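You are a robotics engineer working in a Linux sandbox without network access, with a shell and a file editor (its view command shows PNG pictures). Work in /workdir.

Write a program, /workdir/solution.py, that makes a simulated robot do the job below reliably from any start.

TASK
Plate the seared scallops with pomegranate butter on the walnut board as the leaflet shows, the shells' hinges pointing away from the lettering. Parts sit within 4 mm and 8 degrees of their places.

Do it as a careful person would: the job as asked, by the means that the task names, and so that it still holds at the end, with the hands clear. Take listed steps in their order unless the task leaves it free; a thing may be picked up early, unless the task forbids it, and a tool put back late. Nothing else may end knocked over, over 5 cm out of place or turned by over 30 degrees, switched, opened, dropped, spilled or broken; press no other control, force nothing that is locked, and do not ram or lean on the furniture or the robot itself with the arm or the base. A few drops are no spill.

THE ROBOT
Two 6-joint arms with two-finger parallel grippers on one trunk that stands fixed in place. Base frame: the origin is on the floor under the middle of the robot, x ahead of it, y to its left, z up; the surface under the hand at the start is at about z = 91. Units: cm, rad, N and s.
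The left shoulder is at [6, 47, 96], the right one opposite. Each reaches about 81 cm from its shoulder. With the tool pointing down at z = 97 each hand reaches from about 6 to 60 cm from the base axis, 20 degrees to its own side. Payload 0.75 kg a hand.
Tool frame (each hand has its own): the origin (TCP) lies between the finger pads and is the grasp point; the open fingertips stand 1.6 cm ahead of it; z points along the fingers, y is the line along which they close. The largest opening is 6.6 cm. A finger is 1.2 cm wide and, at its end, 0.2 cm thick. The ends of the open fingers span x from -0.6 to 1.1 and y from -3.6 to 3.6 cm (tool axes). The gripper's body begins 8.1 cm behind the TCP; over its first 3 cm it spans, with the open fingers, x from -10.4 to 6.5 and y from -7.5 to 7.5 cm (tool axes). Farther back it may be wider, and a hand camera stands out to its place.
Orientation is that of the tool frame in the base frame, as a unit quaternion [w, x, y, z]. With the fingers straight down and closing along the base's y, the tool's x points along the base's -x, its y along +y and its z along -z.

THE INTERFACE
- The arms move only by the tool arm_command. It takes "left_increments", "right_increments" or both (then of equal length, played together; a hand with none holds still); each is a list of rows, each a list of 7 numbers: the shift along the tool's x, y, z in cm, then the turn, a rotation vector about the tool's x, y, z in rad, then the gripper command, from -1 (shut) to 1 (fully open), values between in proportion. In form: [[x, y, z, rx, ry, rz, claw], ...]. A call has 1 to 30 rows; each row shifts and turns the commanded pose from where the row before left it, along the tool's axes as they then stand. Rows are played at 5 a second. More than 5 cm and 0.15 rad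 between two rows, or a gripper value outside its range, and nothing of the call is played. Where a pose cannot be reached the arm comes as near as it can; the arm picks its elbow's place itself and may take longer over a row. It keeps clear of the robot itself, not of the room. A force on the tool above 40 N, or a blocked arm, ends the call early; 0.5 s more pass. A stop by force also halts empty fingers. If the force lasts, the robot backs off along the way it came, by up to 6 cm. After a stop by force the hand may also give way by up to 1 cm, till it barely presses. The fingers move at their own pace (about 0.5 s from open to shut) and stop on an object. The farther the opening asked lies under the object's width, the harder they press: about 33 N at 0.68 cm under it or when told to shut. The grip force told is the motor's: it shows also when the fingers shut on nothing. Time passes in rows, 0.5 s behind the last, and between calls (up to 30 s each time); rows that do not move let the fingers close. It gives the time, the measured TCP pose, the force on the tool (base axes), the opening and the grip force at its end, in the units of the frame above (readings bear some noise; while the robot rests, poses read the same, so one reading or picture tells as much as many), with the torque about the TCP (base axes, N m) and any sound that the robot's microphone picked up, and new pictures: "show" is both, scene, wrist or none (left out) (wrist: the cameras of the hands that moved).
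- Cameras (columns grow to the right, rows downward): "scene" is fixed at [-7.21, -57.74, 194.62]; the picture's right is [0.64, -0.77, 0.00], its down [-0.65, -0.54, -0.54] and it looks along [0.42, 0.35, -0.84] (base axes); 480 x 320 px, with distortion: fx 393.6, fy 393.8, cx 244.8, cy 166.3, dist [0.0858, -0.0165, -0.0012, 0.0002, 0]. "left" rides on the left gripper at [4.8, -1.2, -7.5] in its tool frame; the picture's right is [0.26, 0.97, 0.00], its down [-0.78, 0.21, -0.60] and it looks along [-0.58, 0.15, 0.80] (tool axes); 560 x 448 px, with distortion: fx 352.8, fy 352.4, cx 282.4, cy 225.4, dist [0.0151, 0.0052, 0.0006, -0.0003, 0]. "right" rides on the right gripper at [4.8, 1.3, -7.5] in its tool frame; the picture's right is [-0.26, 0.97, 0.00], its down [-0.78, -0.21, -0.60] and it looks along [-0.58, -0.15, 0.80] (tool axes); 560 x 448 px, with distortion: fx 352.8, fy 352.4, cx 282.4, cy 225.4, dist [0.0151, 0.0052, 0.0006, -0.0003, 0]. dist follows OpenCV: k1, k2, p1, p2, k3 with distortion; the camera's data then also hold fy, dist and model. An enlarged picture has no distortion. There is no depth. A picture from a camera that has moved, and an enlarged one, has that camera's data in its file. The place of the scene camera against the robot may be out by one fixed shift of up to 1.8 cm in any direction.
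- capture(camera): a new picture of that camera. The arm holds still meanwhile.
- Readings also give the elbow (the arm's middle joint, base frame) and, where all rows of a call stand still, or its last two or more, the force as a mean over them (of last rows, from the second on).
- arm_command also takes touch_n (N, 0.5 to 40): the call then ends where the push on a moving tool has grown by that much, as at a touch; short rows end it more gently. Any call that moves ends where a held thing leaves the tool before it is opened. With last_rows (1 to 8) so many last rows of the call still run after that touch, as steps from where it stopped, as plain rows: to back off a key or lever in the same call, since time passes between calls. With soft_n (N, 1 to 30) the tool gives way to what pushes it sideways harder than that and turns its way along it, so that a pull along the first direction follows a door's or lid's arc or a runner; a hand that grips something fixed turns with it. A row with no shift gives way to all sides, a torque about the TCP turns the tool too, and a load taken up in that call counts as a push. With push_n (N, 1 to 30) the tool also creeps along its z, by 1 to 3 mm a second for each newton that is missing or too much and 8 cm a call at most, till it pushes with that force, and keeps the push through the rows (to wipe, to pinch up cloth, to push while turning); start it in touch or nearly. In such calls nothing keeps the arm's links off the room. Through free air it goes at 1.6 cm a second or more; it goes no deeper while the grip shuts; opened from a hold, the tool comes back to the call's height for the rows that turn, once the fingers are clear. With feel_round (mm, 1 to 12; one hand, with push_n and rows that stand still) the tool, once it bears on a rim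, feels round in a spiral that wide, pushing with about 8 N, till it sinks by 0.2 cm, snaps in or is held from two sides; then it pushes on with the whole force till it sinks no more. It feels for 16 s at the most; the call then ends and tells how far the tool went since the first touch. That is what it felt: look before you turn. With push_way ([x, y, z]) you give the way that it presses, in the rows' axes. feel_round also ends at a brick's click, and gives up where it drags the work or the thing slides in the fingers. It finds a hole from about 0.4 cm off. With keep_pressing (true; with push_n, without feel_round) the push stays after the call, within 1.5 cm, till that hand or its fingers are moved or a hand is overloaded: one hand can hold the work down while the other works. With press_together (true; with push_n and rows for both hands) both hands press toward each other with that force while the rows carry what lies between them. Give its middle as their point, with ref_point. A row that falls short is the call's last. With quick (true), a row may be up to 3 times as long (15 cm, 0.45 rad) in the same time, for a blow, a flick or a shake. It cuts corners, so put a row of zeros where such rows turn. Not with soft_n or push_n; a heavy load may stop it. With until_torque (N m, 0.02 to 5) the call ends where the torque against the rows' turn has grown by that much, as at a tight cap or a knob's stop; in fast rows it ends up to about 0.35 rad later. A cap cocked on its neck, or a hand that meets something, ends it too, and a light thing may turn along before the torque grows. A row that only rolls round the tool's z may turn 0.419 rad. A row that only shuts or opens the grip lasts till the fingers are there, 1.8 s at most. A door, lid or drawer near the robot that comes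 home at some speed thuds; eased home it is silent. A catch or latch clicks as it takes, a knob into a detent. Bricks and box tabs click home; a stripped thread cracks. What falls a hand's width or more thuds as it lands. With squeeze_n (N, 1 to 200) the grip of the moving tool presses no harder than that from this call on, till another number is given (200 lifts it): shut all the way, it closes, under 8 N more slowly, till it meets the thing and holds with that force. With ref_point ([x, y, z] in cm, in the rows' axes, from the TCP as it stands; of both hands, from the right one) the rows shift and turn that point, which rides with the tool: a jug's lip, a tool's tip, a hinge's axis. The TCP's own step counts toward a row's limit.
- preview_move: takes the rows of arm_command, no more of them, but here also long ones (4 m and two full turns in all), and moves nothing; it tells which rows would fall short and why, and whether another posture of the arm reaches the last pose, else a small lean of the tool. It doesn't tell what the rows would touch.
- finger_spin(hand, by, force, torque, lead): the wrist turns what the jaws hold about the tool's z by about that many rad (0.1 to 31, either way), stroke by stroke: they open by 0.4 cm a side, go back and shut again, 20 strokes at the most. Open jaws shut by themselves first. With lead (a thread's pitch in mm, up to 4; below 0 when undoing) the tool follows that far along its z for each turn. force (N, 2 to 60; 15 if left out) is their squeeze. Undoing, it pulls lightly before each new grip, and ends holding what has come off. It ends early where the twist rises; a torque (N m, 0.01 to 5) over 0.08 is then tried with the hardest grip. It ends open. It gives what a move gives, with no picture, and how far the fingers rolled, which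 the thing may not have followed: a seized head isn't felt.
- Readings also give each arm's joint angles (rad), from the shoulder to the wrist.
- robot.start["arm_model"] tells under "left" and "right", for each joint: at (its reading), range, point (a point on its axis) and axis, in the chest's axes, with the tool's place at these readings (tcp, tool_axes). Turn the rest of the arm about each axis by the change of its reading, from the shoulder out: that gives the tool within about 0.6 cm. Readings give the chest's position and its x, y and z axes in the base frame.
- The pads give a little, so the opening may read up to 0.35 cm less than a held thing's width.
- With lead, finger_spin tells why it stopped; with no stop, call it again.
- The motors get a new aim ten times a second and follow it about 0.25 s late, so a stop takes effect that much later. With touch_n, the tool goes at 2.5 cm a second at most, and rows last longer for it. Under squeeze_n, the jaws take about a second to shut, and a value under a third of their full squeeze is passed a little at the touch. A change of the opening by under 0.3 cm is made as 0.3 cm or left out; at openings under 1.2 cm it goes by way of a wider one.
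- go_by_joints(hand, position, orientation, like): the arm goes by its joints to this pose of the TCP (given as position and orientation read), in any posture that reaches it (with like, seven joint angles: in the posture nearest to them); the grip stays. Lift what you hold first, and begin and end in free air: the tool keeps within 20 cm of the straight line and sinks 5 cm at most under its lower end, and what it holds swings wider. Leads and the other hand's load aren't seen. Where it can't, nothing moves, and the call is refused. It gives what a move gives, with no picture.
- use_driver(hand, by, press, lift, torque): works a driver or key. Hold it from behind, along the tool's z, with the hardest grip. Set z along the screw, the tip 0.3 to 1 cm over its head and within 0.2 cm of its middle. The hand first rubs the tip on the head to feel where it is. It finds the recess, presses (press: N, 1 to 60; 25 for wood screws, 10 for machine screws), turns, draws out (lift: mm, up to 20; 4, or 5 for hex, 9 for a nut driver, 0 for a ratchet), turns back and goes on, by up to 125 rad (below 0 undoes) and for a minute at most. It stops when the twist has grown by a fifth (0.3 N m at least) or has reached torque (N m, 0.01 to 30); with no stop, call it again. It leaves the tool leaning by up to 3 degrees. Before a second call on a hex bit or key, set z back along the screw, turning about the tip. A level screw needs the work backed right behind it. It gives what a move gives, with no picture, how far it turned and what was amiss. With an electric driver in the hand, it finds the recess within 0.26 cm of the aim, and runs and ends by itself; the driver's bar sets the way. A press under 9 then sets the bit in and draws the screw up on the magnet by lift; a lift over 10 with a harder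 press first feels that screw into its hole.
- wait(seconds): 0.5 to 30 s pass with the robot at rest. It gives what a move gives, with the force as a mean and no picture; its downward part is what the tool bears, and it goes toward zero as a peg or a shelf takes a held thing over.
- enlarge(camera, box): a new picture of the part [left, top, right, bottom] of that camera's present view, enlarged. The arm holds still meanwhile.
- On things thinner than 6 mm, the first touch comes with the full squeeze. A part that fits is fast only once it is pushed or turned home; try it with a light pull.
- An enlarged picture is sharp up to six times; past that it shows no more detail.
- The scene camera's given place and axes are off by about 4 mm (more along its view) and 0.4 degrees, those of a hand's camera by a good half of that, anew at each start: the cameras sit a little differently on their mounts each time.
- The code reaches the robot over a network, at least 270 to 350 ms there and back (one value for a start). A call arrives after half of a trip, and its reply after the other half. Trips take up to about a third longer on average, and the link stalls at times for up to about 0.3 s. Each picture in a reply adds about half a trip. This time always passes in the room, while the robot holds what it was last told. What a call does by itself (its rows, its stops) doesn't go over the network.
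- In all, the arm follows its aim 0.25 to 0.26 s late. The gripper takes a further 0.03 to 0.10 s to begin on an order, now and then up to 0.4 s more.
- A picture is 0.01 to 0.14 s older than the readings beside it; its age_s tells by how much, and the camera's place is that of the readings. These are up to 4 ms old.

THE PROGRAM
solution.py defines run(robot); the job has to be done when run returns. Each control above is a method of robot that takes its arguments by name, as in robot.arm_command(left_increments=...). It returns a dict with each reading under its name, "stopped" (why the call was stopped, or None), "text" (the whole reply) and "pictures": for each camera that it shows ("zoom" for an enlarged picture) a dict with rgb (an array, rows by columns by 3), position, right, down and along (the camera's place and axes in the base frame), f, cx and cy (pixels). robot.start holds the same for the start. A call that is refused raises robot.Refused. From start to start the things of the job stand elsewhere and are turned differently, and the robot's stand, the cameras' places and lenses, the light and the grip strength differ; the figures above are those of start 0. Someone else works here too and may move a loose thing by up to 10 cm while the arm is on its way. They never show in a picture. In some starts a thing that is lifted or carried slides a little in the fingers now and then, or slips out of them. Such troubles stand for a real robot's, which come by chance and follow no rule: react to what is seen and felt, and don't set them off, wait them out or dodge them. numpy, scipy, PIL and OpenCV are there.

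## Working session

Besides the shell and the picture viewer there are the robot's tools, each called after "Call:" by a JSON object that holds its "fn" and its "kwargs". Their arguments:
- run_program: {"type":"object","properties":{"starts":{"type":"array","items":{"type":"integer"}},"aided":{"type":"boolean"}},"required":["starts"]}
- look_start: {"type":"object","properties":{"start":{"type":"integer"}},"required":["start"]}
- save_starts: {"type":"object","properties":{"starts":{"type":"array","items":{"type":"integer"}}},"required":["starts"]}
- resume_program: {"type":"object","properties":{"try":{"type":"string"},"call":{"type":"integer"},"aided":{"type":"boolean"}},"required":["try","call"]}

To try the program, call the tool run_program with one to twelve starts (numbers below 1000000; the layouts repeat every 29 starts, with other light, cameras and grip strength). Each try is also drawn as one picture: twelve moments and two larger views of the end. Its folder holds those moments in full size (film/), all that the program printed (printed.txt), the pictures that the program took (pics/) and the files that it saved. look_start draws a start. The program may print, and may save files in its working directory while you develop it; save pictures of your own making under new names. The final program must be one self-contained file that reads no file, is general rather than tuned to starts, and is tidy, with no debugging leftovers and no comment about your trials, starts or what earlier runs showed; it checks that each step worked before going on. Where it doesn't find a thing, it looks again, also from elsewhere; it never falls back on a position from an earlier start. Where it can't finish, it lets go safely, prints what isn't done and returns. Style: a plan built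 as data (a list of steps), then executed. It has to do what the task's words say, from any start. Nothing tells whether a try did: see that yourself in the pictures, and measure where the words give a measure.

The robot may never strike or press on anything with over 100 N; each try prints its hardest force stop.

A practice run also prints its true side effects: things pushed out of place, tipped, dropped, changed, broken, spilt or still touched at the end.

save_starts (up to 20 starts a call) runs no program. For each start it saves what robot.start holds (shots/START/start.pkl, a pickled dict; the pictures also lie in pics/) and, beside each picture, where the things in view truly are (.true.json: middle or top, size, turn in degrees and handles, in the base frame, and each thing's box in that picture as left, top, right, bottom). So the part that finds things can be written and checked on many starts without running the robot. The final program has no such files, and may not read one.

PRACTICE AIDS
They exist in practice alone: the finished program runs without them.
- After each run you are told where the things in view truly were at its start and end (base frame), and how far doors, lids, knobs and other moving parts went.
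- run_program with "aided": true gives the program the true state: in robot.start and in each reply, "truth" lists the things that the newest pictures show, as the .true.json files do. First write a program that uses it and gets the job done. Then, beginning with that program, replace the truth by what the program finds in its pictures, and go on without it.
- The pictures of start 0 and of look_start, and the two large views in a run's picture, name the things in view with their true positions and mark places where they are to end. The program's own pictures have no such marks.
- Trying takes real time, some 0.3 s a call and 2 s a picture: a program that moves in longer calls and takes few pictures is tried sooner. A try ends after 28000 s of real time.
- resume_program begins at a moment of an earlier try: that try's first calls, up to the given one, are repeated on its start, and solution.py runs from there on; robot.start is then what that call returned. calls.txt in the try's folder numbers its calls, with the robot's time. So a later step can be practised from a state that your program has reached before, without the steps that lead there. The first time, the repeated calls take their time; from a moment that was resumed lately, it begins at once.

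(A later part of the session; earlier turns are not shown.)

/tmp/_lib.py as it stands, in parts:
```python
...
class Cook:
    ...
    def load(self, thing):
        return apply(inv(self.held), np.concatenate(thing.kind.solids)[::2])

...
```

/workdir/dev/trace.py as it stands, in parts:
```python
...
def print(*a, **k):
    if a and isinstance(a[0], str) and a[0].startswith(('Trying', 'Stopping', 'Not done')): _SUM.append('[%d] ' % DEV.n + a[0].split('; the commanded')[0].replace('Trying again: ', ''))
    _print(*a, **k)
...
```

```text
truly, at the end (base frame, cm): walnut serving board middle [54.7, 16.2, 92.0], turned -92.0 degrees; shell dish middle [56.3, 30.4, 93.6], turned -92.0 degrees; seared king scallop middle [55.6, 21.7, 94.8], turned -92.0 degrees; pomegranate butter pat middle [55.6, 21.7, 96.7], turned 142.0 degrees; shell dish middle [55.4, 13.1, 93.6], turned -94.0 degrees; seared king scallop middle [56.0, 30.6, 94.8], turned 16.0 degrees; pomegranate butter pat middle [55.1, 13.1, 96.7], turned -164.0 degrees; shell dish middle [55.8, 21.7, 93.6], turned -92.0 degrees; seared king scallop middle [55.2, 13.1, 94.8], turned 57.0 degrees; pomegranate butter pat middle [56.0, 30.5, 96.7], turned -161.0 degrees; pomegranate jelly cup middle [56.6, 5.4, 94.2], turned -173.0 degrees; lemon half middle [51.7, 0.6, 93.9], turned -154.0 degrees; leaflet middle [49.1, -39.9, 104.3], turned -95.0 degrees; steel resting tray middle [40.4, 25.4, 91.4], turned -81.0 degrees
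truly, parts that move: salt mill head turns from 0 (shut) to 360 (open) degrees: 0 at the start, 0 to 0 on the way, 0 at the end; pepper mill head turns from 0 (shut) to 360 (open) degrees: -0 at the start, -0 to -0 on the way, -0 at the end; steel roll-top box lid turns from 0 (shut) to 78 (open) degrees: -0 at the start, -0 to -0 on the way, -0 at the end
                                                                                                                                                                                                                                                                                                                                                                                                                                                                                                                                                                                                                                                                                                                                                                                                                                                                                                                                                                                                                                                                                                                                                                                                                                                                                                                                                                                                                                                                                                                                                                                                                                                                                                                                                                                                                                                                                                                                                                                                                                                                                                                       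                                                                                                                                                                                                                                                                                                                          SUMMARY carries 13 last seen: jel 1.0 lem 1.7 but 1.0 sca 1.5 she 1.0/0 but 0.4 sca 1.0 she 0.4/0 but 0.6 sca 0.6 she 0.6/-1

real s 708 calls 496

start 54: the program ran to its end; ended at 1118 s after 433 calls; force stops 0; side effects: none; picture: runs/026_start54/film.png
truly, at the start (base frame, cm): walnut serving board middle [49.3, 6.9, 92.0], turned -92.0 degrees; shell dish middle [49.8, 31.9, 92.2], turned -85.0 degrees; seared king scallop middle [35.7, 19.9, 92.7], turned -88.0 degrees; pomegranate butter pat middle [44.0, -15.8, 91.6], turned -166.0 degrees; shell dish middle [35.5, 31.5, 92.2], turned -117.0 degrees; seared king scallop middle [35.9, 12.7, 92.7], turned -18.0 degrees; pomegranate butter pat middle [30.1, 14.6, 91.6], turned 130.0 degrees; shell dish middle [39.6, 45.0, 92.2], turned 97.0 degrees; seared king scallop middle [36.1, 5.5, 92.7], turned 52.0 degrees; pomegranate butter pat middle [30.8, -10.7, 92.1], turned 164.0 degrees; pomegranate jelly cup middle [53.2, -18.8, 92.8], turned -178.0 degrees; lemon half middle [44.7, -23.9, 92.5], turned -116.0 degrees; butter slate middle [34.4, -11.3, 91.3], turned -91.0 degrees; steel resting tray middle [35.9, 12.7, 91.4], turned -88.0 degrees; leaflet middle [39.2, -50.7, 104.3], turned -88.0 degrees
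truly, at the end (base frame, cm): walnut serving board middle [49.3, 6.9, 92.0], turned -92.0 degrees; shell dish middle [50.0, 3.9, 93.6], turned -91.0 degrees; seared king scallop middle [50.4, 21.2, 94.8], turned -54.0 degrees; pomegranate butter pat middle [49.6, 3.8, 96.7], turned -132.0 degrees; shell dish middle [50.5, 21.3, 93.6], turned -92.0 degrees; seared king scallop middle [49.9, 12.7, 94.8], turned -12.0 degrees; pomegranate butter pat middle [50.3, 21.4, 96.7], turned 128.0 degrees; shell dish middle [50.3, 12.6, 93.6], turned -91.0 degrees; seared king scallop middle [49.7, 3.9, 94.8], turned 50.0 degrees; pomegranate butter pat middle [50.0, 12.7, 96.7], turned 163.0 degrees; pomegranate jelly cup middle [51.2, -3.7, 94.2], turned -133.0 degrees; lemon half middle [46.7, -8.8, 93.9], turned -44.0 degrees; leaflet middle [39.2, -50.7, 104.3], turned -88.0 degrees; butter slate middle [34.4, -11.3, 91.3], turned -91.0 degrees
truly, parts that move: pepper mill head turns from 0 (shut) to 360 (open) degrees: -0 at the start, -0 to -0 on the way, -0 at the end; salt mill head turns from 0 (shut) to 360 (open) degrees: 0 at the start, 0 to 0 on the way, 0 at the end; steel roll-top box lid turns from 0 (shut) to 78 (open) degrees: -0 at the start, -0 to -0 on the way, -0 at the end
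                                                                                                                                                                                                                                                                                                                                                                                                                                                                                                                                                                                                                                                                                                                                                                                                                                                                                                                                                                                                                                                                                                                                                                                                                                                                                                                                                                                                                                                                                                                                                                                                                                                                                                                                                                                                                                                                                                                                                                                                                                                                                                                                                                                                                                                                                                                                                                                                                                                 SUMMARY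 carries 12 last seen: jel 1.2 lem 1.4 but 1.9 sca 0.9 she 0.9/-1 but 2.0 sca 2.7 she 1.5/0 but 2.0 sca 1.5 she 1.4/0

real s 620 calls 433

start 55: the program ran to its end; ended at 1031 s after 388 calls; force stops 0; side effects: none; picture: runs/026_start55/film.png
truly, at the start (base frame, cm): walnut serving board middle [43.5, 11.5, 92.0], turned -90.0 degrees; shell dish middle [44.4, 39.9, 92.2], turned -81.0 degrees; seared king scallop middle [28.3, 25.8, 92.7], turned -88.0 degrees; pomegranate butter pat middle [34.2, 3.3, 92.0], turned -29.0 degrees; shell dish middle [34.0, 39.6, 92.2], turned -86.0 degrees; seared king scallop middle [28.5, 18.6, 92.7], turned -18.0 degrees; pomegranate butter pat middle [26.4, -17.2, 91.6], turned -35.0 degrees; shell dish middle [33.4, 50.2, 92.2], turned -167.0 degrees; seared king scallop middle [28.7, 11.4, 92.7], turned 52.0 degrees; pomegranate butter pat middle [31.8, -20.0, 91.6], turned -28.0 degrees; pomegranate jelly cup middle [47.8, -17.9, 92.8], turned 43.0 degrees; lemon half middle [40.2, -12.0, 92.5], turned 180.0 degrees; steel resting tray middle [28.5, 18.6, 91.4], turned -88.0 degrees; butter slate middle [30.3, -3.9, 91.3], turned -92.0 degrees; leaflet middle [40.4, -45.0, 104.3], turned -90.0 degrees; measuring jug middle [62.5, -21.0, 98.2], turned 20.0 degrees
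truly, at the end (base frame, cm): walnut serving board middle [43.5, 11.5, 92.0], turned -90.0 degrees; seared king scallop middle [44.1, 8.4, 94.8], turned -89.0 degrees; pomegranate butter pat middle [44.3, 17.0, 96.7], turned -23.0 degrees; shell dish middle [44.5, 8.3, 93.6], turned -91.0 degrees; shell dish middle [44.4, 17.0, 93.6], turned -89.0 degrees; seared king scallop middle [44.2, 17.0, 94.8], turned 60.0 degrees; pomegranate butter pat middle [44.0, 8.3, 96.7], turned 17.0 degrees; pomegranate jelly cup middle [45.7, 1.0, 94.2], turned 121.0 degrees; lemon half middle [41.2, -4.0, 93.9], turned 162.0 degrees; leaflet middle [40.4, -45.0, 104.3], turned -90.0 degrees; steel resting tray middle [28.5, 18.6, 91.4], turned -88.0 degrees; butter slate middle [30.3, -3.9, 91.3], turned -92.0 degrees
truly, parts that move: salt mill head turns from 0 (shut) to 360 (open) degrees: 0 at the start, 0 to 0 on the way, 0 at the end; pepper mill head turns from 0 (shut) to 360 (open) degrees: -0 at the start, -0 to -0 on the way, -0 at the end; steel roll-top box lid turns from 0 (shut) to 78 (open) degrees: -0 at the start, -0 to -0 on the way, -0 at the end
                                                                                                                                                                                                                                                                                                                                                                                                                                                                                                                                                                                                                                                                                                                                                                                                                                                                                                                                                                                                                                                                                                                                                                                                                                                                  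                                                                                                                                                                                                                                                                                                                                                                                                                                                                                                                                                                                                                                                                                                                                                                                                                                                                                                                                                                                                                                                                                                                                                                              SUMMARY carries 11 last seen: jel 1.5 lem 1.2 but 0.8 sca 0.6 she 1.1/-0 but 1.7 sca 0.9 she 0.4/1 but 1.3 sca 0.7 she 1.0/-1

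real s 592 calls 388

start 56: the program ran to its end; ended at 1264 s after 495 calls; force stops 0; side effects: none; picture: runs/026_start56/film.png
truly, at the start (base frame, cm): walnut serving board middle [43.4, 14.8, 92.0], turned -88.0 degrees; shell dish middle [42.0, 40.0, 92.2], turned -85.0 degrees; seared king scallop middle [30.5, 31.2, 92.7], turned -90.0 degrees; pomegranate butter pat middle [29.5, -7.4, 92.3], turned -7.0 degrees; shell dish middle [29.7, 41.6, 92.2], turned -99.0 degrees; seared king scallop middle [30.5, 24.0, 92.7], turned -20.0 degrees; pomegranate butter pat middle [23.8, 22.5, 91.6], turned 108.0 degrees; shell dish middle [45.7, 58.8, 92.2], turned -51.0 degrees; seared king scallop middle [30.5, 16.8, 92.7], turned 50.0 degrees; pomegranate butter pat middle [24.8, 7.4, 91.6], turned 52.0 degrees; pomegranate jelly cup middle [43.0, -10.3, 92.8], turned -176.0 degrees; lemon half middle [31.3, -13.0, 92.5], turned -101.0 degrees; leaflet middle [37.3, -40.3, 104.3], turned -95.0 degrees; steel resting tray middle [30.5, 24.0, 91.4], turned -90.0 degrees; butter slate middle [30.5, 0.7, 91.3], turned -90.0 degrees; utensil crock middle [65.0, -50.0, 99.0], turned -90.0 degrees
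truly, at the end (base frame, cm): walnut serving board middle [43.4, 14.8, 92.0], turned -88.0 degrees; shell dish middle [43.8, 29.1, 93.6], turned -88.0 degrees; seared king scallop middle [43.8, 20.4, 94.8], turned -96.0 degrees; pomegranate butter pat middle [43.7, 20.4, 96.7], turned 22.0 degrees; shell dish middle [44.2, 20.4, 93.6], turned -88.0 degrees; seared king scallop middle [43.4, 29.1, 94.8], turned 9.0 degrees; pomegranate butter pat middle [43.5, 29.2, 96.7], turned 138.0 degrees; shell dish middle [44.4, 11.8, 93.6], turned -87.0 degrees; seared king scallop middle [44.0, 11.7, 94.8], turned 61.0 degrees; pomegranate butter pat middle [43.9, 11.7, 96.7], turned 53.0 degrees; pomegranate jelly cup middle [45.9, 4.4, 94.2], turned -95.0 degrees; lemon half middle [41.7, -0.7, 93.9], turned -54.0 degrees; leaflet middle [37.3, -40.3, 104.3], turned -95.0 degrees; steel resting tray middle [30.5, 24.0, 91.4], turned -90.0 degrees
truly, parts that move: salt mill head turns from 0 (shut) to 360 (open) degrees: 0 at the start, 0 to 0 on the way, 0 at the end; pepper mill head turns from 0 (shut) to 360 (open) degrees: -0 at the start, -0 to -0 on the way, -0 at the end
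                                                                                                                                                                                                                                                                                                                                                                                                                                                                                                                                                                                                                                                                                                                                                                                                                                                                                                                                                                                                                                                                                                                                                                                                                                                                                                                                                                                                                                                                                                                                                                                                                                                                                                                                                                                                                                                                                                                                                                                                                                                                                                                                                                                                                                                                                                                                                                                                              SUMMARY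 carries 13 last seen: jel 0.9 lem 2.0 but 0.8 sca 0.9 she 1.1/-0 but 1.5 sca 0.7 she 1.3/1 but 1.3 sca 1.0 she 1.1/2
[56] the shell is not where it was.
real s 696 calls 495

start 57: the program ran to its end; ended at 1266 s after 485 calls; force stops 0; side effects: none; picture: runs/026_start57/film.png
truly, at the start (base frame, cm): walnut serving board middle [43.2, 19.0, 92.0], turned -88.0 degrees; shell dish middle [41.8, 46.4, 92.2], turned -157.0 degrees; seared king scallop middle [29.7, 29.8, 92.7], turned -94.0 degrees; pomegranate butter pat middle [25.6, 35.0, 92.1], turned 48.0 degrees; shell dish middle [30.9, 48.6, 92.2], turned -7.0 degrees; seared king scallop middle [29.2, 22.6, 92.7], turned -24.0 degrees; pomegranate butter pat middle [39.8, -5.1, 91.6], turned -74.0 degrees; shell dish middle [43.3, 60.3, 92.2], turned -170.0 degrees; seared king scallop middle [28.6, 15.4, 92.7], turned 46.0 degrees; pomegranate butter pat middle [29.3, -13.8, 91.6], turned 84.0 degrees; pomegranate jelly cup middle [46.7, -12.5, 92.8], turned 48.0 degrees; lemon half middle [35.5, -12.5, 92.5], turned -106.0 degrees; steel resting tray middle [29.2, 22.6, 91.4], turned -94.0 degrees; butter slate middle [30.5, 0.7, 91.3], turned -90.0 degrees; measuring jug middle [62.5, -16.0, 98.2], turned 20.0 degrees; leaflet middle [40.0, -40.5, 104.3], turned -88.0 degrees
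truly, at the end (base frame, cm): walnut serving board middle [43.2, 19.0, 92.0], turned -88.0 degrees; shell dish middle [43.6, 33.3, 93.6], turned -89.0 degrees; pomegranate butter pat middle [43.6, 24.6, 96.7], turned 53.0 degrees; seared king scallop middle [43.9, 16.1, 94.8], turned -23.0 degrees; shell dish middle [44.2, 16.1, 93.6], turned -89.0 degrees; seared king scallop middle [43.3, 33.3, 94.8], turned 75.0 degrees; pomegranate butter pat middle [43.8, 16.1, 96.7], turned 123.0 degrees; pomegranate jelly cup middle [45.7, 8.5, 94.2], turned 144.0 degrees; lemon half middle [41.5, 3.5, 93.9], turned -42.0 degrees; leaflet middle [40.0, -40.5, 104.3], turned -88.0 degrees; steel resting tray middle [29.2, 22.6, 91.4], turned -94.0 degrees
truly, parts that move: salt mill head turns from 0 (shut) to 360 (open) degrees: 0 at the start, 0 to 0 on the way, 0 at the end; pepper mill head turns from 0 (shut) to 360 (open) degrees: -0 at the start, -0 to -0 on the way, -0 at the end; steel roll-top box lid turns from 0 (shut) to 78 (open) degrees: -0 at the start, -0 to -0 on the way, -0 at the end
                                                                                                                                                                                                                                                                                                                                                                                                                                                                                                                                                                                                                                                                                                                                                                                                                                                                                                                                                                                                                                                                                                                                                                                                                                                                                                                              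                                                                                                                                                                                                                                                                                                                                                                                                                                                                                                                                                                                                                                                                                                                                                                                                                                                                                                                                                                                                                                                                   SUMMARY carries 13 last seen: jel 0.2 lem 1.3 but 0.5 sca 0.6 she 0.6/-0 but 0.7 sca 0.6 she 0.8/1 but 1.5 sca 0.9 she 1.1/-1
[141] the left hand does not settle on its aim.
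real s 702 calls 485

start 58: the program ran to its end; ended at 1265 s after 470 calls; force stops 0; side effects: none; picture: runs/026_start58/film.png
truly, at the start (base frame, cm): walnut serving board middle [48.7, 5.3, 92.0], turned -87.0 degrees; shell dish middle [51.9, 35.9, 92.2], turned -80.0 degrees; seared king scallop middle [33.7, 20.2, 92.7], turned -87.0 degrees; pomegranate butter pat middle [33.2, -14.0, 92.0], turned -77.0 degrees; shell dish middle [36.7, 37.3, 92.2], turned -83.0 degrees; seared king scallop middle [34.0, 13.0, 92.7], turned -17.0 degrees; pomegranate butter pat middle [32.0, -7.6, 91.6], turned -159.0 degrees; shell dish middle [50.6, 55.4, 92.2], turned 99.0 degrees; seared king scallop middle [34.4, 5.9, 92.7], turned 53.0 degrees; pomegranate butter pat middle [44.4, -23.2, 91.6], turned -120.0 degrees; pomegranate jelly cup middle [50.3, -22.0, 92.8], turned -106.0 degrees; lemon half middle [35.2, -22.1, 92.5], turned -179.0 degrees; steel resting tray middle [34.0, 13.0, 91.4], turned -87.0 degrees; butter slate middle [36.6, -9.0, 91.3], turned -85.0 degrees; leaflet middle [43.5, -49.9, 104.3], turned -89.0 degrees
truly, at the end (base frame, cm): walnut serving board middle [48.7, 5.3, 92.0], turned -87.0 degrees; shell dish middle [49.7, 2.2, 93.6], turned -87.0 degrees; seared king scallop middle [49.5, 2.3, 94.8], turned -92.0 degrees; pomegranate butter pat middle [48.9, 11.1, 96.7], turned -74.0 degrees; shell dish middle [49.3, 11.0, 93.6], turned -87.0 degrees; seared king scallop middle [48.9, 11.1, 94.8], turned -4.0 degrees; pomegranate butter pat middle [48.5, 19.7, 96.7], turned 169.0 degrees; shell dish middle [48.8, 19.6, 93.6], turned -87.0 degrees; seared king scallop middle [48.5, 19.6,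 94.8], turned 74.0 degrees; pomegranate butter pat middle [49.5, 2.2, 96.7], turned -8.0 degrees; pomegranate jelly cup middle [51.5, -5.1, 94.2], turned 5.0 degrees; lemon half middle [47.2, -10.4, 93.9], turned -156.0 degrees; leaflet middle [43.5, -49.9, 104.3], turned -89.0 degrees; butter slate middle [36.6, -9.0, 91.3], turned -85.0 degrees
truly, parts that move: salt mill head turns from 0 (shut) to 360 (open) degrees: 0 at the start, 0 to 0 on the way, 0 at the end; pepper mill head turns from 0 (shut) to 360 (open) degrees: -0 at the start, -0 to -0 on the way, -0 at the end
                                                                                                                                                                                                                                                                                                                                                                                                                                                                                                                                                                                                                                                                                                                                                                                                                                                                                                                                                                                                                                                                                                                                                                                                                                                                                                                                                                                                                                                                                                                                                                                                                                                                                                                                                                                                                                                                               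                                                                                                                                                                                                                                                                                                                                                                                                                                                                                                                                                                SUMMARY carries 12 last seen: jel 1.4 lem 1.3 but 0.7 sca 0.7 she 0.8/-0 but 1.7 sca 1.8 she 0.5/-1 but 0.1 sca 0.9 she 0.1/-0

real s 668 calls 470

start 59: the program ran to its end; ended at 1246 s after 479 calls; force stops 0; side effects: none; picture: runs/026_start59/film.png
truly, at the start (base frame, cm): walnut serving board middle [42.4, 11.0, 92.0], turned -91.0 degrees; shell dish middle [44.5, 38.6, 92.2], turned -157.0 degrees; seared king scallop middle [30.5, 26.2, 92.7], turned -90.0 degrees; pomegranate butter pat middle [29.4, -18.4, 91.6], turned 137.0 degrees; shell dish middle [31.9, 40.3, 92.2], turned -128.0 degrees; seared king scallop middle [30.5, 19.0, 92.7], turned -20.0 degrees; pomegranate butter pat middle [26.9, -12.6, 92.1], turned 30.0 degrees; shell dish middle [29.5, 52.0, 92.2], turned 92.0 degrees; seared king scallop middle [30.5, 11.8, 92.7], turned 50.0 degrees; pomegranate butter pat middle [25.3, 4.8, 91.6], turned -57.0 degrees; pomegranate jelly cup middle [48.1, -17.3, 92.8], turned -93.0 degrees; lemon half middle [40.8, -13.6, 92.5], turned -180.0 degrees; butter slate middle [30.5, -4.3, 91.3], turned -90.0 degrees; steel resting tray middle [30.5, 19.0, 91.4], turned -90.0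 degrees; leaflet middle [40.4, -45.0, 104.3], turned -90.0 degrees; measuring jug middle [62.5, -21.0, 98.2], turned 20.0 degrees
truly, at the end (base frame, cm): walnut serving board middle [42.4, 11.0, 92.0], turned -91.0 degrees; shell dish middle [43.3, 7.8, 93.6], turned -91.0 degrees; seared king scallop middle [43.1, 16.7, 94.8], turned -90.0 degrees; pomegranate butter pat middle [43.0, 7.9, 96.7], turned 158.0 degrees; shell dish middle [43.3, 25.4, 93.6], turned -90.0 degrees; seared king scallop middle [43.2, 25.3, 94.8], turned -11.0 degrees; pomegranate butter pat middle [43.1, 16.6, 96.7], turned 27.0 degrees; shell dish middle [43.3, 16.7, 93.6], turned -90.0 degrees; seared king scallop middle [43.0, 8.0, 94.8], turned 59.0 degrees; pomegranate butter pat middle [43.1, 25.3, 96.7], turned -21.0 degrees; pomegranate jelly cup middle [44.5, 0.6, 94.2], turned 6.0 degrees; lemon half middle [39.9, -4.5, 93.9], turned 178.0 degrees; leaflet middle [40.4, -45.0, 104.3], turned -90.0 degrees; steel resting tray middle [30.5, 19.0, 91.4], turned -90.0 degrees; butter slate middle [30.5, -4.3, 91.3], turned -90.0 degrees
truly, parts that move: salt mill head turns from 0 (shut) to 360 (open) degrees: 0 at the start, 0 to 0 on the way, 0 at the end; pepper mill head turns from 0 (shut) to 360 (open) degrees: -0 at the start, -0 to -0 on the way, -0 at the end; steel roll-top box lid turns from 0 (shut) to 78 (open) degrees: -0 at the start, -0 to -0 on the way, -0 at the end
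                                                                                                                                                                                                                                                                                                                                                                                                                                                                                                                                                                                                                                                                                                                                                                                                                                                                                                                                                                                                                                                                                                                                                                                                                                                                                                                                                                                                                                                                                                                                                                                                                                                                                                                                                                                                                                                                                                                                                                                                                                                                                                                                                                                                                                                                                                                                                                                                                                                 SUMMARY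 carries 13 last seen: jel 1.7 lem 0.9 but 0.3 sca 1.8 she 0.8/0 but 0.4 sca 0.7 she 0.9/1 but 1.1 sca 1.3 she 1.0/-1

real s 686 calls 479
```

View /workdir/runs/026_start57/film.png

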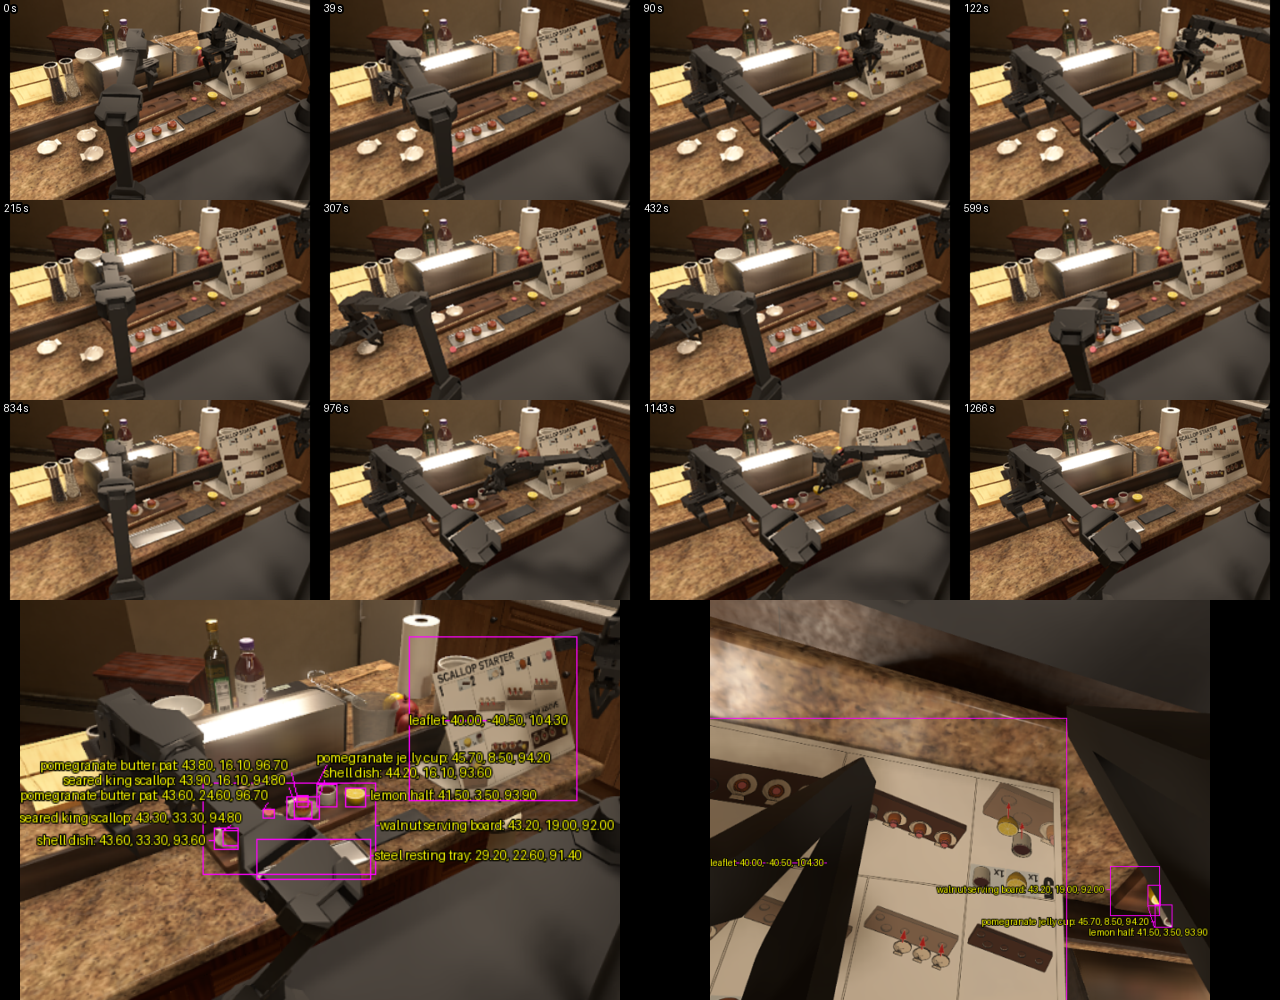

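```bash
cd /workdir; grep -v "^    fit" runs/026_start57/printed.txt | cut -c1-190 | sed -n 1,48p; echo; grep -v "^    fit" runs/026_start56/printed.txt | cut -c1-190 | sed -n 1,16p; grep -B6 -A3 "Trying" runs/026_start56/printed.txt | cut -c1-170 | head -14
```

```text
[0] TOUR
[51] calibrated: used 1.00 board 0.05 n 3875 [0.18, 0.25]
[51] carry shell left at [43.3 43.3 94. ] span 38 h -66 t 21 -> at [47.5 33.8 95.4] span 40 h 2 t 22
[58]   sink: miss before 0.1 at height 7.4; err [-0.6  0.3  0.2]
[59] fingers 0 -> 3.66 19.3
[69]   sink: miss before 0.1 at height 8.5; err [-0.4  0.1  0.4]
[76] seen shell 1 shell [ 0.2 -0.5  0. ] tilt 0.0 yaw -0.3
[76] carry shell left at [31.3 52.6 94. ] span 29 h 83 t 21 -> at [47.8 25.1 95.4] span 44 h 2 t 22
[84]   sink: miss before 0.1 at height 6.1; err [-0.2 -0.   0.3]
[85] fingers 0 -> 3.66 19.6
[93]   sink: miss before 0.1 at height 8.3; err [0.1 0.1 1.2]
[100] seen shell 2 shell [0.8 0.6 0. ] tilt 0.0 yaw 1.1
[100] carry shell left at [43.7 57.5 93.8] span 43 h 100 t -14 -> at [47.5 16.4 95.2] span 51 h -177 t -14
[108]   sink: miss before 0.7 at height 6.0; err [-1.2 -0.7  0.2]
[109] fingers 0 -> 3.66 19.2
[140]   sink: miss before 0.2 at height 4.0; err [-0.1  0.1  0.7]
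Trying again: the left hand does not settle on its aim.
[143] find again shell
[155] sized up shell [43.3 60.9 91. ] tilt 0.0 yaw -172.1
[155] carry shell left at [43.8 57.4 93.8] span 43 h 97 t -14 -> at [47.5 16.4 95.2] span 51 h -177 t -14
[163]   sink: miss before 0.8 at height 6.6; err [ 0.3 -0.4 -0.1]
[164] fingers 0 -> 3.66 19.1
[178]   sink: miss before 1.1 at height 7.2; err [0.1 0.9 1.6]
[184] seen shell 3 shell [-0.5  0.4  0. ] tilt 0.0 yaw -0.8
[184] carry scallop left at [28.8 15.5 94.4] span 39 h -54 t 12 -> at [43.4 33.7 96.5] span 40 h -24 t 12
[197]   sink: miss before 0.6 at height 7.9; err [-0.1 -0.8 -0.1]
[198] fingers 0 -> 3.66 4.6
[208]   sink: miss before 0.4 at height 3.3; err [-0.5 -0.1  1.2]
[215] seen shell 1 shell [ 0.6 -0.4  0. ] tilt 0.0 yaw -0.4
[215] seen shell 1 scallop [ 0.7 -0.3  0. ] tilt 0.0 
[215] carry scallop left at [29.8 29.9 94.4] span 30 h -35 t 12 -> at [43.8 24.9 96.5] span 44 h -42 t 12
[224]   sink: miss before 0.4 at height 7.0; err [-0.6 -0.3  0.3]
[225] fingers 0 -> 3.74 4.3
[234]   sink: miss before 0.2 at height 3.8; err [0.1 0.  1.4]
[241] seen shell 2 shell [0.9 0.6 0. ] tilt 0.0 yaw 1.0
[241] seen shell 2 scallop [0.9 0.3 0. ] tilt 0.0 
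[241] carry scallop left at [29.3 22.7 94.4] span 34 h -44 t 12 -> at [44.1 16.3 96.5] span 49 h -42 t 12
[250]   sink: miss before 0.4 at height 7.5; err [-0.   0.5  0. ]
[251] fingers 0 -> 3.77 2.5
[262]   sink: miss before 0.4 at height 4.2; err [0.3 0.7 2. ]
[269] seen shell 3 shell [-0.5  0.5  0. ] tilt 0.0 yaw -0.8
[269] seen shell 3 scallop [-0.4  0.2  0. ] tilt 0.0 
[269] carry butter pat left at [39.9 -4.6 93.1] span 53 h -54 t 30 -> at [43.2 33.8 98.2] span 35 h -24 t 29
[279]   sink: miss before 0.8 at height 5.7; err [ 0.3 -0.5 -1.5]
[280] fingers 0 -> 2.22 3.9
[288]   sink: miss before 0.3 at height 4.0; err [ 0.4 -0.4  1.3]
[295] seen shell 1 shell [ 0.9 -0.6  0. ] tilt 0.0 yaw -0.4
[295] seen shell 1 scallop [ 1.  -0.4  0. ] tilt 0.0 

[0] TOUR
[51] calibrated: used 0.99 board 0.05 n 3042 [0.19, 0.28]
[51] carry shell left at [45.6 40.8 94. ] span 36 h 5 t 21 -> at [47.5 29.8 95.4] span 42 h 2 t 22
Trying again: the shell is not where it was.
[58] find again shell
[71] sized up shell [45.2 47.7 91. ] tilt 0.0 yaw -83.8
[71] carry shell left at [49.  48.1 94.2] span 36 h 6 t 29 -> at [47.2 29.7 95.6] span 39 h 2 t 30
[82]   sink: miss before 0.9 at height 4.5; err [ 0.1 -0.2  0.2]
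[83] fingers 0 -> 3.66 19.2
[92]   sink: miss before 0.3 at height 8.2; err [-0.6 -0.5  0.6]
[98] seen shell 1 shell [ 0.7 -0.1  0. ] tilt 0.0 yaw -0.1
[98] carry shell left at [33.3 41.4 94. ] span 26 h -8 t 21 -> at [47.8 21.1 95.4] span 46 h 2 t 22
[106]   sink: miss before 0.8 at height 7.1; err [-0.9  1.  -0.4]
[107] fingers 0 -> 3.66 19.4
[120]   sink: miss before 1.6 at height 6.6; err [ 1.6 -0.5 -0.7]
[126] seen shell 2 shell [0.8 1.  0. ] tilt 0.0 yaw 0.8
    fit22 survey jelly cup at [43.34 -9.85 91.  ] d [-2.6  1.5 -0. ] r [-0. -0. -0.] tilt 0.0 share 0.88 n 678 like -1.00
    fit23 survey jelly cup at [43.34 -9.85 91.  ] d [ 0. -0. -0.] r [-0. -0. -0.] tilt 0.0 share 0.89 n 678 like -1.00
    fit24 survey lemon half at [ 31.73 -12.65  91.  ] d [ 1.3 -2.5  0. ] r [-0. -0. -0.] tilt 0.0 share 1.00 n 483 like -1.00
    fit25 survey lemon half at [ 31.73 -12.66  91.  ] d [ 0. -0.  0.] r [-0. -0. -0.] tilt 0.0 share 1.00 n 483 like -1.00
[51] carry shell left at [45.6 40.8 94. ] span 36 h 5 t 21 -> at [47.5 29.8 95.4] span 42 h 2 t 22
    fit26 _confirm shell at [41.5  40.43 91.02] d [-0.1  0.6  0.2] r [ 0.1  0.1 -6.8] tilt 0.1 share 0.29 n 62 like 0.00
Trying again: the shell is not where it was.
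[58] find again shell
    fit27 measure_anew shell at [45.19 47.68 91.05] d [-0.1  0.8  0.5] r [-0.4  0.5 -3.9] tilt 0.7 share 0.99 n 342 like 0.99
    fit28 measure_anew shell at [45.21 47.69 91.  ] d [0. 0. 0.] r [-0.  0.  0.] tilt 0.0 share 0.97 n 343 like 0.99
```

```bash
cd /workdir; cat src/10_geometry.py; python3 - <<'EOF'
import pickle,glob,numpy as np
for d in sorted(glob.glob('shots/*/start.pkl'),key=lambda s:int(s.split('/')[1])):
    s=pickle.load(open(d,'rb')); print(d.split('/')[1], np.round(s['pictures']['scene']['position']).astype(int), end='; ')
EOF
```

```text
"""Plate three scallops in shells, with butter, jelly and lemon, on the walnut board.

The arms calibrate themselves on the pattern of the counter, survey it with the hand cameras, and
then work through PLAN. Each part is found anew before it is taken, measured in the fingers before
it is set down, and measured again where it lies. Lengths are in cm.
"""
import itertools
from collections import Counter
from contextlib import suppress
from dataclasses import dataclass, replace

import cv2
import numpy as np
from scipy.ndimage import gaussian_filter1d, median
from scipy.spatial import ConvexHull
from scipy.spatial.distance import cdist
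from scipy.spatial.transform import Rotation

TABLE, COUNTER_DEPTH = 91.0, 29.0
HANDS = ("left", "right")
OPEN = 6.6
UP = np.array([0.0, 0.0, 1.0])


class Trouble(Exception):
    """A step did not work out."""


# ---------------------------------------------------------------- poses

def rot_x(a):
    c, s = np.cos(a), np.sin(a)
    return np.array([[1.0, 0, 0], [0, c, -s], [0, s, c]])


def rot_y(a):
    c, s = np.cos(a), np.sin(a)
    return np.array([[c, 0, s], [0, 1.0, 0], [-s, 0, c]])


def rot_z(a):
    c, s = np.cos(a), np.sin(a)
    return np.array([[c, -s, 0], [s, c, 0], [0, 0, 1.0]])


def rot(vector):
    return cv2.Rodrigues(np.asarray(vector, float))[0]


def rotvec(matrix):
    return Rotation.from_matrix(matrix).as_rotvec()


def wrap(a):
    return (a + np.pi) % (2 * np.pi) - np.pi


def pose(position=(0, 0, 0), rotation=None):
    T = np.eye(4)
    T[:3, 3] = position
    if rotation is not None:
        T[:3, :3] = rotation
    return T


def inv(T):
    return pose(-T[:3, :3].T @ T[:3, 3], T[:3, :3].T)


def apply(T, points):
    return np.asarray(points, float) @ T[:3, :3].T + T[:3, 3]


def shifted(T, shift):
    return pose(T[:3, 3] + shift, T[:3, :3])


def flat(x, y, z, yaw=0.0):
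    return pose((x, y, z), rot_z(yaw))


def yaw_of(T):
    return np.arctan2(T[1, 0] - T[0, 1], T[0, 0] + T[1, 1])


def tilt_of(T):
    return np.arccos(np.clip(T[2, 2], -1, 1))


def levelled(T):
    return flat(*T[:3, 3], yaw_of(T))


def apart(A, B):
    """Distance between two poses, seen from above."""
    return np.linalg.norm(A[:2, 3] - B[:2, 3])


def pointing(heading, tilt=0.0, lean=0.0):
    """Tool axes with the fingers down and the camera facing the heading (all in degrees).

    The tilt swings the fingers toward the heading, the lean swings them to the left of it.
    """
    heading, tilt, lean = np.radians([heading, tilt, lean])
    return rot_z(heading) @ rot_x(lean) @ rot_y(-tilt) @ np.diag([-1.0, 1.0, -1.0])


def ring(radius, z, count=48):
    a = np.arange(count) * 2 * np.pi / count
    return np.stack([radius * np.cos(a), radius * np.sin(a), np.full(count, float(z))], 1)


# ---------------------------------------------------------------- kinematics

SHOULDER = {"left": np.array([6.0, 47.0, 96.0]), "right": np.array([6.0, -47.0, 96.0])}
UPPER_ARM, FOREARM, HAND = np.hypot(30.0, 6.0), 30.0, 20.0
ELBOW_BEND = np.arctan2(6.0, 30.0)
REACH = 59.3


def joints_for(hand, T):
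    """Joint angles of the ideal arm for a tool pose; beyond its reach the arm is taken as straight."""
    wrist = T[:3, 3] - HAND * T[:3, 2] - SHOULDER[hand]
    span = np.clip(np.linalg.norm(wrist), 5.0, UPPER_ARM + FOREARM - 1e-6)
    rise = np.arccos((UPPER_ARM ** 2 + span ** 2 - FOREARM ** 2) / (2 * UPPER_ARM * span))
    bend = np.arccos((span ** 2 - UPPER_ARM ** 2 - FOREARM ** 2) / (2 * UPPER_ARM * FOREARM))
    waist = np.arctan2(wrist[1], wrist[0])
    shoulder = np.arctan2(np.hypot(wrist[0], wrist[1]), wrist[2]) - rise - ELBOW_BEND
    elbow = bend + ELBOW_BEND
    M = (rot_z(waist) @ rot_y(shoulder + elbow)).T @ T[:3, :3]
    return np.array([waist, shoulder, elbow, np.arctan2(M[1, 2], M[0, 2]),
                     np.arccos(np.clip(M[2, 2], -1, 1)), np.arctan2(M[2, 1], -M[2, 0])])


def links(hand, q):
    """Elbow, wrist and tool pose of the ideal arm."""
    waist = rot_z(q[0])
    forearm = waist @ rot_y(q[1] + q[2])
    elbow = SHOULDER[hand] + UPPER_ARM * (waist @ rot_y(q[1] + ELBOW_BEND))[:, 2]
    wrist = elbow + FOREARM * forearm[:, 2]
    R = forearm @ rot_z(q[3]) @ rot_y(q[4]) @ rot_z(q[5])
    return elbow, wrist, pose(wrist + HAND * R[:, 2], R)


def reachable(hand, T, reach=REACH):
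    if not 25.0 < np.linalg.norm(T[:3, 3] - HAND * T[:3, 2] - SHOULDER[hand]) < reach:
        return False
    q = joints_for(hand, T)
    return abs(q[0]) < 1.9 and abs(q[3]) < 1.2 and 0.45 < q[4] < 2.12 and abs(q[5]) < 2.95


def weight_on(q):
    """How hard the arm's weight pulls at each joint, in arbitrary units."""
    forearm = np.sin(q[1] + q[2])
    hand = forearm * np.cos(q[4]) + np.cos(q[1] + q[2]) * np.sin(q[4]) * np.cos(q[3])
    return np.array([0, np.sin(q[1] + ELBOW_BEND) + 0.6 * forearm + 0.15 * hand, forearm + 0.25 * hand,
                     -forearm * np.sin(q[3]) * np.sin(q[4]), hand, 0])


class Calibration:
    """How an arm truly stands when its motors read certain angles."""

    # joint zeros, sag under the arm's weight, place and tilt of the foot, place and turn of the tool
    SPREAD = np.r_[np.radians([2, 2, 2, 3, 3, 3]), np.radians([0.3] * 4), 0.3, 0.3, 0.5,
                   np.radians([0.5, 0.5]), [0.06] * 3, np.radians([0.25] * 3)]

    def __init__(self, hand, values=None):
        self.hand = hand
        self.values = v = np.zeros(len(self.SPREAD)) if values is None else values
        self.foot = pose(SHOULDER[hand] + v[10:13], rot([v[13], v[14], 0])) @ pose(-SHOULDER[hand])
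        self.play = pose(v[15:18], rot(v[18:21]))

    def error(self, q):
        return self.values[:6] + np.r_[0, self.values[6:10], 0] * weight_on(q)

    def tool(self, q):
        return self.foot @ links(self.hand, q + self.error(q))[2] @ self.play

    def joints(self, T):
        q = joints_for(self.hand, inv(self.foot) @ T @ inv(self.play))
        return q - self.error(q - self.error(q))
0 [ -7 -58 195]; 1 [-39  75 132]; 2 [ -50 -102  157]; 3 [-38  72 131]; 4 [-44 -63 136]; 5 [ 93 -68 185]; 6 [-30  66 164]; 7 [-54 110 134]; 8 [-31  89 144]; 9 [ -60 -103  142]; 10 [-17 -74 216]; 11 [-54  98 224]; 12 [-48 109 136]; 13 [-22 -50 192]; 14 [-34  82 131]; 15 [  4 -99 133]; 16 [-63 100 227]; 17 [-26  83 138]; 18 [-35 -82 210]; 19 [-41  72 132]; 20 [-28 -65 220]; 21 [-32  54 174]; 22 [-21 -56 186]; 23 [114 -53 169]; 24 [ -8 -65 175]; 25 [101  47 182]; 26 [-21 -61 179]; 27 [-26 -49 186]; 28 [-45 -77 201]; 
```

```bash
cd /workdir; cat src/20_views.py src/30_calibrate.py
```

```text
# ---------------------------------------------------------------- pictures

# Corners of a finger in tool axes, with y counted outward from its pad.
BLADE = np.array([[0.84, 0, 1.6], [0.84, 0.28, 1.6], [-0.12, 0, 1.6], [-0.12, 0.28, 1.6],
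                  [1.83, 2.09, -3.0], [-2.27, 0.59, -4.5], [2.05, 0.55, -4.0], [2.05, 2.5, -4.0],
                  [-2.27, 2.5, -4.5]])
KNUCKLE = np.array([[x, y, z] for y in (0.4, 2.6)
                    for x, z in ((2.0, -3.8), (2.7, -4.5), (2.85, -5.1), (2.4, -6.4), (-3.2, -7.0), (-2.3, -4.6))])


def both_fingers(corners, width):
    return [(corners + [0, width / 2, 0]) * [1, side, 1] for side in (-1, 1)]


def camera_pose(picture):
    u, _, vt = np.linalg.svd(np.array([picture["right"], picture["down"], picture["along"]], float).T)
    return pose(picture["position"], u @ vt)


def tool_pose(reply, hand):
    w, x, y, z = reply[hand + "_orientation"]
    return pose(reply[hand + "_position"], Rotation.from_quat([x, y, z, w]).as_matrix())


def sample(image, uv):
    uv = np.asarray(uv, np.float32)
    return cv2.remap(image, uv[..., 0], uv[..., 1], cv2.INTER_LINEAR, borderMode=cv2.BORDER_REPLICATE)


class Eye:
    """The camera of a hand: where the readings put it on the tool, and where it truly sits."""

    def __init__(self, hand, reply):
        self.hand = hand
        self.mount = inv(tool_pose(reply, hand)) @ camera_pose(reply["pictures"][hand])
        self.seat = self.mount
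        self.calibration = Calibration(hand)
        self.counter = np.array([150.0, 120.0, 90.0])


class View:
    """A picture of a hand's camera, freed of distortion."""

    def __init__(self, eye, reply):
        picture = reply["pictures"][eye.hand]
        self.eye, self.hand, self.width = eye, eye.hand, reply[eye.hand + "_width"]
        self.K = np.array([[picture["f"], 0, picture["cx"]],
                           [0, picture.get("fy", picture["f"]), picture["cy"]], [0, 0, 1.0]])
        self.size = picture["rgb"].shape[1::-1]
        maps = cv2.initUndistortRectifyMap(self.K, np.array(picture.get("dist", np.zeros(5)), float), None,
                                           self.K, self.size, cv2.CV_32FC1)
        self.rgb = cv2.remap(picture["rgb"], *maps, cv2.INTER_CUBIC, borderMode=cv2.BORDER_REPLICATE)
        self.framed = (maps[0] > 2) & (maps[0] < self.size[0] - 3) & (maps[1] > 2) & (maps[1] < self.size[1] - 3)
        self.camera_read, self.tool_read = camera_pose(picture), tool_pose(reply, eye.hand)
        self.settle()

    def settle(self):
        """Work out from where the picture was taken, and which of its pixels the fingers leave free."""
        self.q = joints_for(self.hand, self.camera_read @ inv(self.eye.mount))
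        self.tool = self.eye.calibration.tool(self.q)
        self.camera = self.tool @ self.eye.seat
        fingers = both_fingers(BLADE, self.width) + both_fingers(KNUCKLE, self.width)
        self.free = self.framed & ~self.covered([apply(self.tool, part) for part in fingers], 4)

    def pixels(self, seen):
        """Pixels of points given in the camera's axes."""
        return (seen / np.maximum(seen[..., 2:], 0.3)) @ self.K[:2].T

    def project(self, points):
        return self.pixels(apply(inv(self.camera), points))

    def rays(self, uv):
        """Directions of pixels in the camera's axes."""
        uv = np.asarray(uv, float)
        return np.concatenate([uv, np.ones_like(uv[..., :1])], -1) @ np.linalg.inv(self.K).T

    def hit(self, uv, z):
        return on_level(self.camera, self.rays(uv), z)

    def covered(self, pieces, margin=0):
        """Pixels that convex pieces cover."""
        mask = np.zeros(self.size[::-1], np.uint8)
        for piece in pieces:
            seen = apply(inv(self.camera), piece)
            front, back = seen[seen[:, 2] > 1], seen[seen[:, 2] <= 1]
            if not len(front):
                continue
            cuts = front[:, None] + (back - front[:, None]) * (front[:, None, 2:] - 1) / (front[:, None, 2:] - back[:, 2:])
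            hull = cv2.convexHull(self.pixels(np.r_[front, cuts.reshape(-1, 3)]).round().astype(np.int32))
            cv2.fillConvexPoly(mask, hull, 1)
            if margin:
                cv2.polylines(mask, [hull], True, 1, 2 * margin)
        return mask > 0

    def tints(self):
        """Redness, blueness and brightness of each pixel against the counter, as logarithms."""
        r, g, b = np.moveaxis(np.log((cv2.GaussianBlur(self.rgb.astype(np.float32), (0, 0), 0.8) + 4)
                                     / (self.eye.counter + 4).astype(np.float32)), -1, 0)
        return r - g, b - g, (r + g + b) / 3

    def from_above(self, image, corner, step, shape):
        """An image of this view laid on a level grid whose rows run along x."""
        E = inv(self.camera)
        H = self.K @ np.stack([E[:3, 1] * step, E[:3, 0] * step, apply(E, corner)], 1)
        return cv2.warpPerspective(image, H, shape[::-1], flags=cv2.INTER_LINEAR | cv2.WARP_INVERSE_MAP)

    def shows(self, uv, mask=None):
        u, v = np.moveaxis(np.round(uv).astype(int), -1, 0)
        inside = (u >= 0) & (v >= 0) & (u < self.size[0]) & (v < self.size[1])
        return inside & (self.free if mask is None else mask)[np.where(inside, v, 0), np.where(inside, u, 0)]


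def on_level(camera, rays, z):
    d = rays @ camera[:3, :3].T
    return camera[:3, 3] + d * (z - camera[2, 3]) / np.minimum(d[..., 2:], -1e-3)


def level_grid(x, y, z, step):
    """Points of a level rectangle as a picture whose rows run along x."""
    return np.stack(np.broadcast_arrays(np.arange(*x, step)[:, None], np.arange(*y, step)[None, :], z), -1)


def gauss_newton(residuals, values, spread, widths):
    """Robust least squares with a prior of the given spread; outliers lose weight beyond each width in turn."""
    values, spread = np.array(values, float), np.asarray(spread, float)
    for width in widths:
        r = residuals(values)
        J = np.stack([(residuals(values + 1e-4 * step) - r) * 1e4 for step in np.diag(spread)], 1)
        weight = 1 / (1 + (r / width) ** 2)
        H = J.T @ (J * weight[:, None]) + np.eye(len(values))
        values = values - spread * np.linalg.solve(H, J.T @ (weight * r) + values / spread)
    return values


# ---------------------------------------------------------------- calibration

def seat_camera(eye, views):
    """Find how the camera sits against the open fingers, which stand out dark in the mean of many pictures."""
    mounts = np.array([inv(view.tool_read) @ view.camera_read for view in views])
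    eye.mount = pose(mounts[:, :3, 3].mean(0), Rotation.from_matrix(mounts[:, :3, :3]).mean().as_matrix())
    mean = np.mean([np.minimum(view.rgb.max(2), 170) for view in views], 0).astype(np.float32)
    view, shift = views[0], np.zeros(3)
    fingers = both_fingers(BLADE, np.median([view.width for view in views]))
    edges = [(f[a] + (f[b] - f[a]) * np.linspace(*span)[:, None], f.mean(0)) for f in fingers
             for a, b, span in ((1, 4, (0.03, 0.5, 14)), (0, 2, (0.25, 0.75, 6)), (2, 5, (0.05, 0.65, 14)))]

    def project(points, shift):
        return view.pixels(apply(inv(shifted(eye.mount, shift)), points))

    for reach in (30, 20, 10, 5, 3):
        points, found, normals = [], [], []
        for line, middle in edges:
            uv = project(line, shift)
            normal = (uv[-1] - uv[0])[::-1] * [1, -1] / np.linalg.norm(uv[-1] - uv[0])
            normal *= np.sign(normal @ (uv[0] - project(middle, shift)))
            steps = np.arange(-reach, reach + 0.1, 0.25)
            rise = gaussian_filter1d(sample(mean, uv[:, None] + steps[:, None] * normal), 4, order=1)
            good = (rise.max(1) > 1.5) & view.shows(uv, view.framed)
            points += list(line[good])
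            found += list((uv + steps[rise.argmax(1), None] * normal)[good])
            normals += [normal] * int(good.sum())
        if len(points) < 30:
            raise Trouble(f"the {eye.hand} fingers do not show in the pictures")
        shift = gauss_newton(lambda s: ((project(points, s) - found) * normals).sum(1), shift,
                             [0.3] * 3, [reach, reach / 2, reach / 4])
    eye.seat = shifted(eye.mount, shift)


def counter_features(view, step=0.06, tile=480, rim=40):
    """Spots of the counter's pattern, looked for tile by tile in the picture as it would be from straight above."""
    x, y, z = view.camera[:3, 3]
    half = int(1.7 * (z - TABLE) / step)
    corner, shape = np.array([x - half * step, y - half * step, TABLE]), (2 * half, 2 * half)
    grey = view.from_above(cv2.cvtColor(view.rgb, cv2.COLOR_RGB2GRAY), corner, step, shape)
    mask = cv2.circle(np.zeros(shape, np.uint8), (half, half), half, 1, -1)
    mask = cv2.erode(mask & view.from_above(view.free.astype(np.uint8), corner, step, shape), np.ones((9, 9)))
    left, top, width, height = cv2.boundingRect(mask)
    sift, found = cv2.SIFT_create(contrastThreshold=0.015), []
    for row, column in itertools.product(range(top, top + height, tile), range(left, left + width, tile)):
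        core = np.zeros_like(mask)
        core[row:row + tile, column:column + tile] = 1
        first = max(row - rim, 0), max(column - rim, 0)
        part = np.s_[first[0]:row + tile + rim, first[1]:column + tile + rim]
        if (mask & core).any():
            spots, codes = sift.detectAndCompute(grey[part], (mask & core)[part])
            found += [(spot.response, np.add(first, spot.pt[::-1]), codes[i]) for i, spot in enumerate(spots)]
    found = sorted(found, key=lambda spot: -spot[0])[:2500]
    places = corner + step * level(np.reshape([cell for _, cell, _ in found], (-1, 2)), 0)
    return view.rays(view.project(places)), np.array([code for _, _, code in found])


def shared_spots(a, b, slack):
    """Rays of two views that point at the same spots of one level surface."""
    (rays_a, codes_a), (rays_b, codes_b) = a.features, b.features
    if min(len(rays_a), len(rays_b)) < 15:
        return None
    at_a, at_b = (on_level(v.camera, rays, TABLE)[:, :2] for v, rays in ((a, rays_a), (b, rays_b)))
    near = cdist(at_a, at_b) < slack
    if near.any(1).sum() < 15:
        return None
    pairs = np.array([(m[0].queryIdx, m[0].trainIdx)
                      for m in cv2.BFMatcher().knnMatch(codes_a, codes_b, 2, mask=near.astype(np.uint8))
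                      if len(m) == 2 and m[0].distance < 0.7 * m[1].distance])
    if len(pairs) < 14:
        return None
    H, agree = cv2.findHomography(at_a[pairs[:, 0]], at_b[pairs[:, 1]], cv2.RANSAC, 0.08)
    if H is None or agree.sum() < 14:
        return None
    pairs = pairs[agree.ravel() > 0]
    pairs = pairs[np.linspace(0, len(pairs) - 1, min(len(pairs), 40)).astype(int)]
    return rays_a[pairs[:, 0]], rays_b[pairs[:, 1]]


class Calibrator:
    """Fits the errors of both arms so that all their pictures agree on the patterns of the counter and the board."""

    LEVELS = TABLE + np.array([0.0, 2.0])

    def __init__(self, eyes):
        self.eyes, self.views, self.pairs, self.rays = eyes, [], [], []

    def add(self, view):
        view.features = counter_features(view)
        for i, other in enumerate(self.views):
            shared = shared_spots(other, view, 4.0)
            if shared:
                self.pairs.append((i, len(self.views)))
                self.rays.append(np.stack(shared, 1))
        self.views.append(view)

    def solve(self):
        if sum(map(len, self.rays)) < 200:
            raise Trouble("the counter shows too little pattern to calibrate the arms")
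        pair = np.repeat(np.arange(len(self.pairs)), [len(rays) for rays in self.rays])
        index, rays = np.array(self.pairs)[pair], np.concatenate(self.rays)

        def gaps(values, z):
            arms = {hand: Calibration(hand, v) for hand, v in zip(HANDS, values.reshape(2, -1))}
            cameras = np.array([arms[v.hand].tool(v.q) @ v.eye.seat for v in self.views])[index]
            d = np.einsum("nkij,nkj->nki", cameras[..., :3, :3], rays)
            height = cameras[..., 2:3, 3] - np.reshape(z, (-1, 1, 1))
            at = cameras[..., :2, 3] - d[..., :2] * height / d[..., 2:]
            return (at[:, 0] - at[:, 1]) / (0.006 * height.mean(1))

        values, z, used = np.zeros(2 * len(Calibration.SPREAD)), TABLE, np.ones(len(pair), bool)
        for width in (30, 15, 8, 4, 2, 2, 1, 1, 1, 0.5, 0.5, 0.4, 0.3, 0.3):
            values = gauss_newton(lambda v: gaps(v, z)[used].ravel(), values, np.tile(Calibration.SPREAD, 2), [width])
            if width < 8:
                misfit = np.array([median(np.linalg.norm(gaps(values, level), axis=1), pair, range(len(self.pairs)))
                                   for level in self.LEVELS])
                z, used = self.LEVELS[misfit.argmin(0)][pair], (misfit.min(0) < 3 * width)[pair]
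            if used.mean() < 0.4:
                raise Trouble("the arms could not be calibrated")
        for hand, v in zip(HANDS, values.reshape(2, -1)):
            self.eyes[hand].calibration = Calibration(hand, v)
        for view in self.views:
            view.settle()
        self.debug = z, used, misfit
        on_counter = (used & (z == TABLE))[:, None]
        for eye in self.eyes.values():
            colours = [sample(cv2.blur(view.rgb, (15, 15)), view.pixels(rays[(index == i) & on_counter])[None])[0]
                       for i, view in enumerate(self.views) if view.eye is eye and ((index == i) & on_counter).any()]
            if colours:
                eye.counter = np.median(np.concatenate(colours), 0)
```

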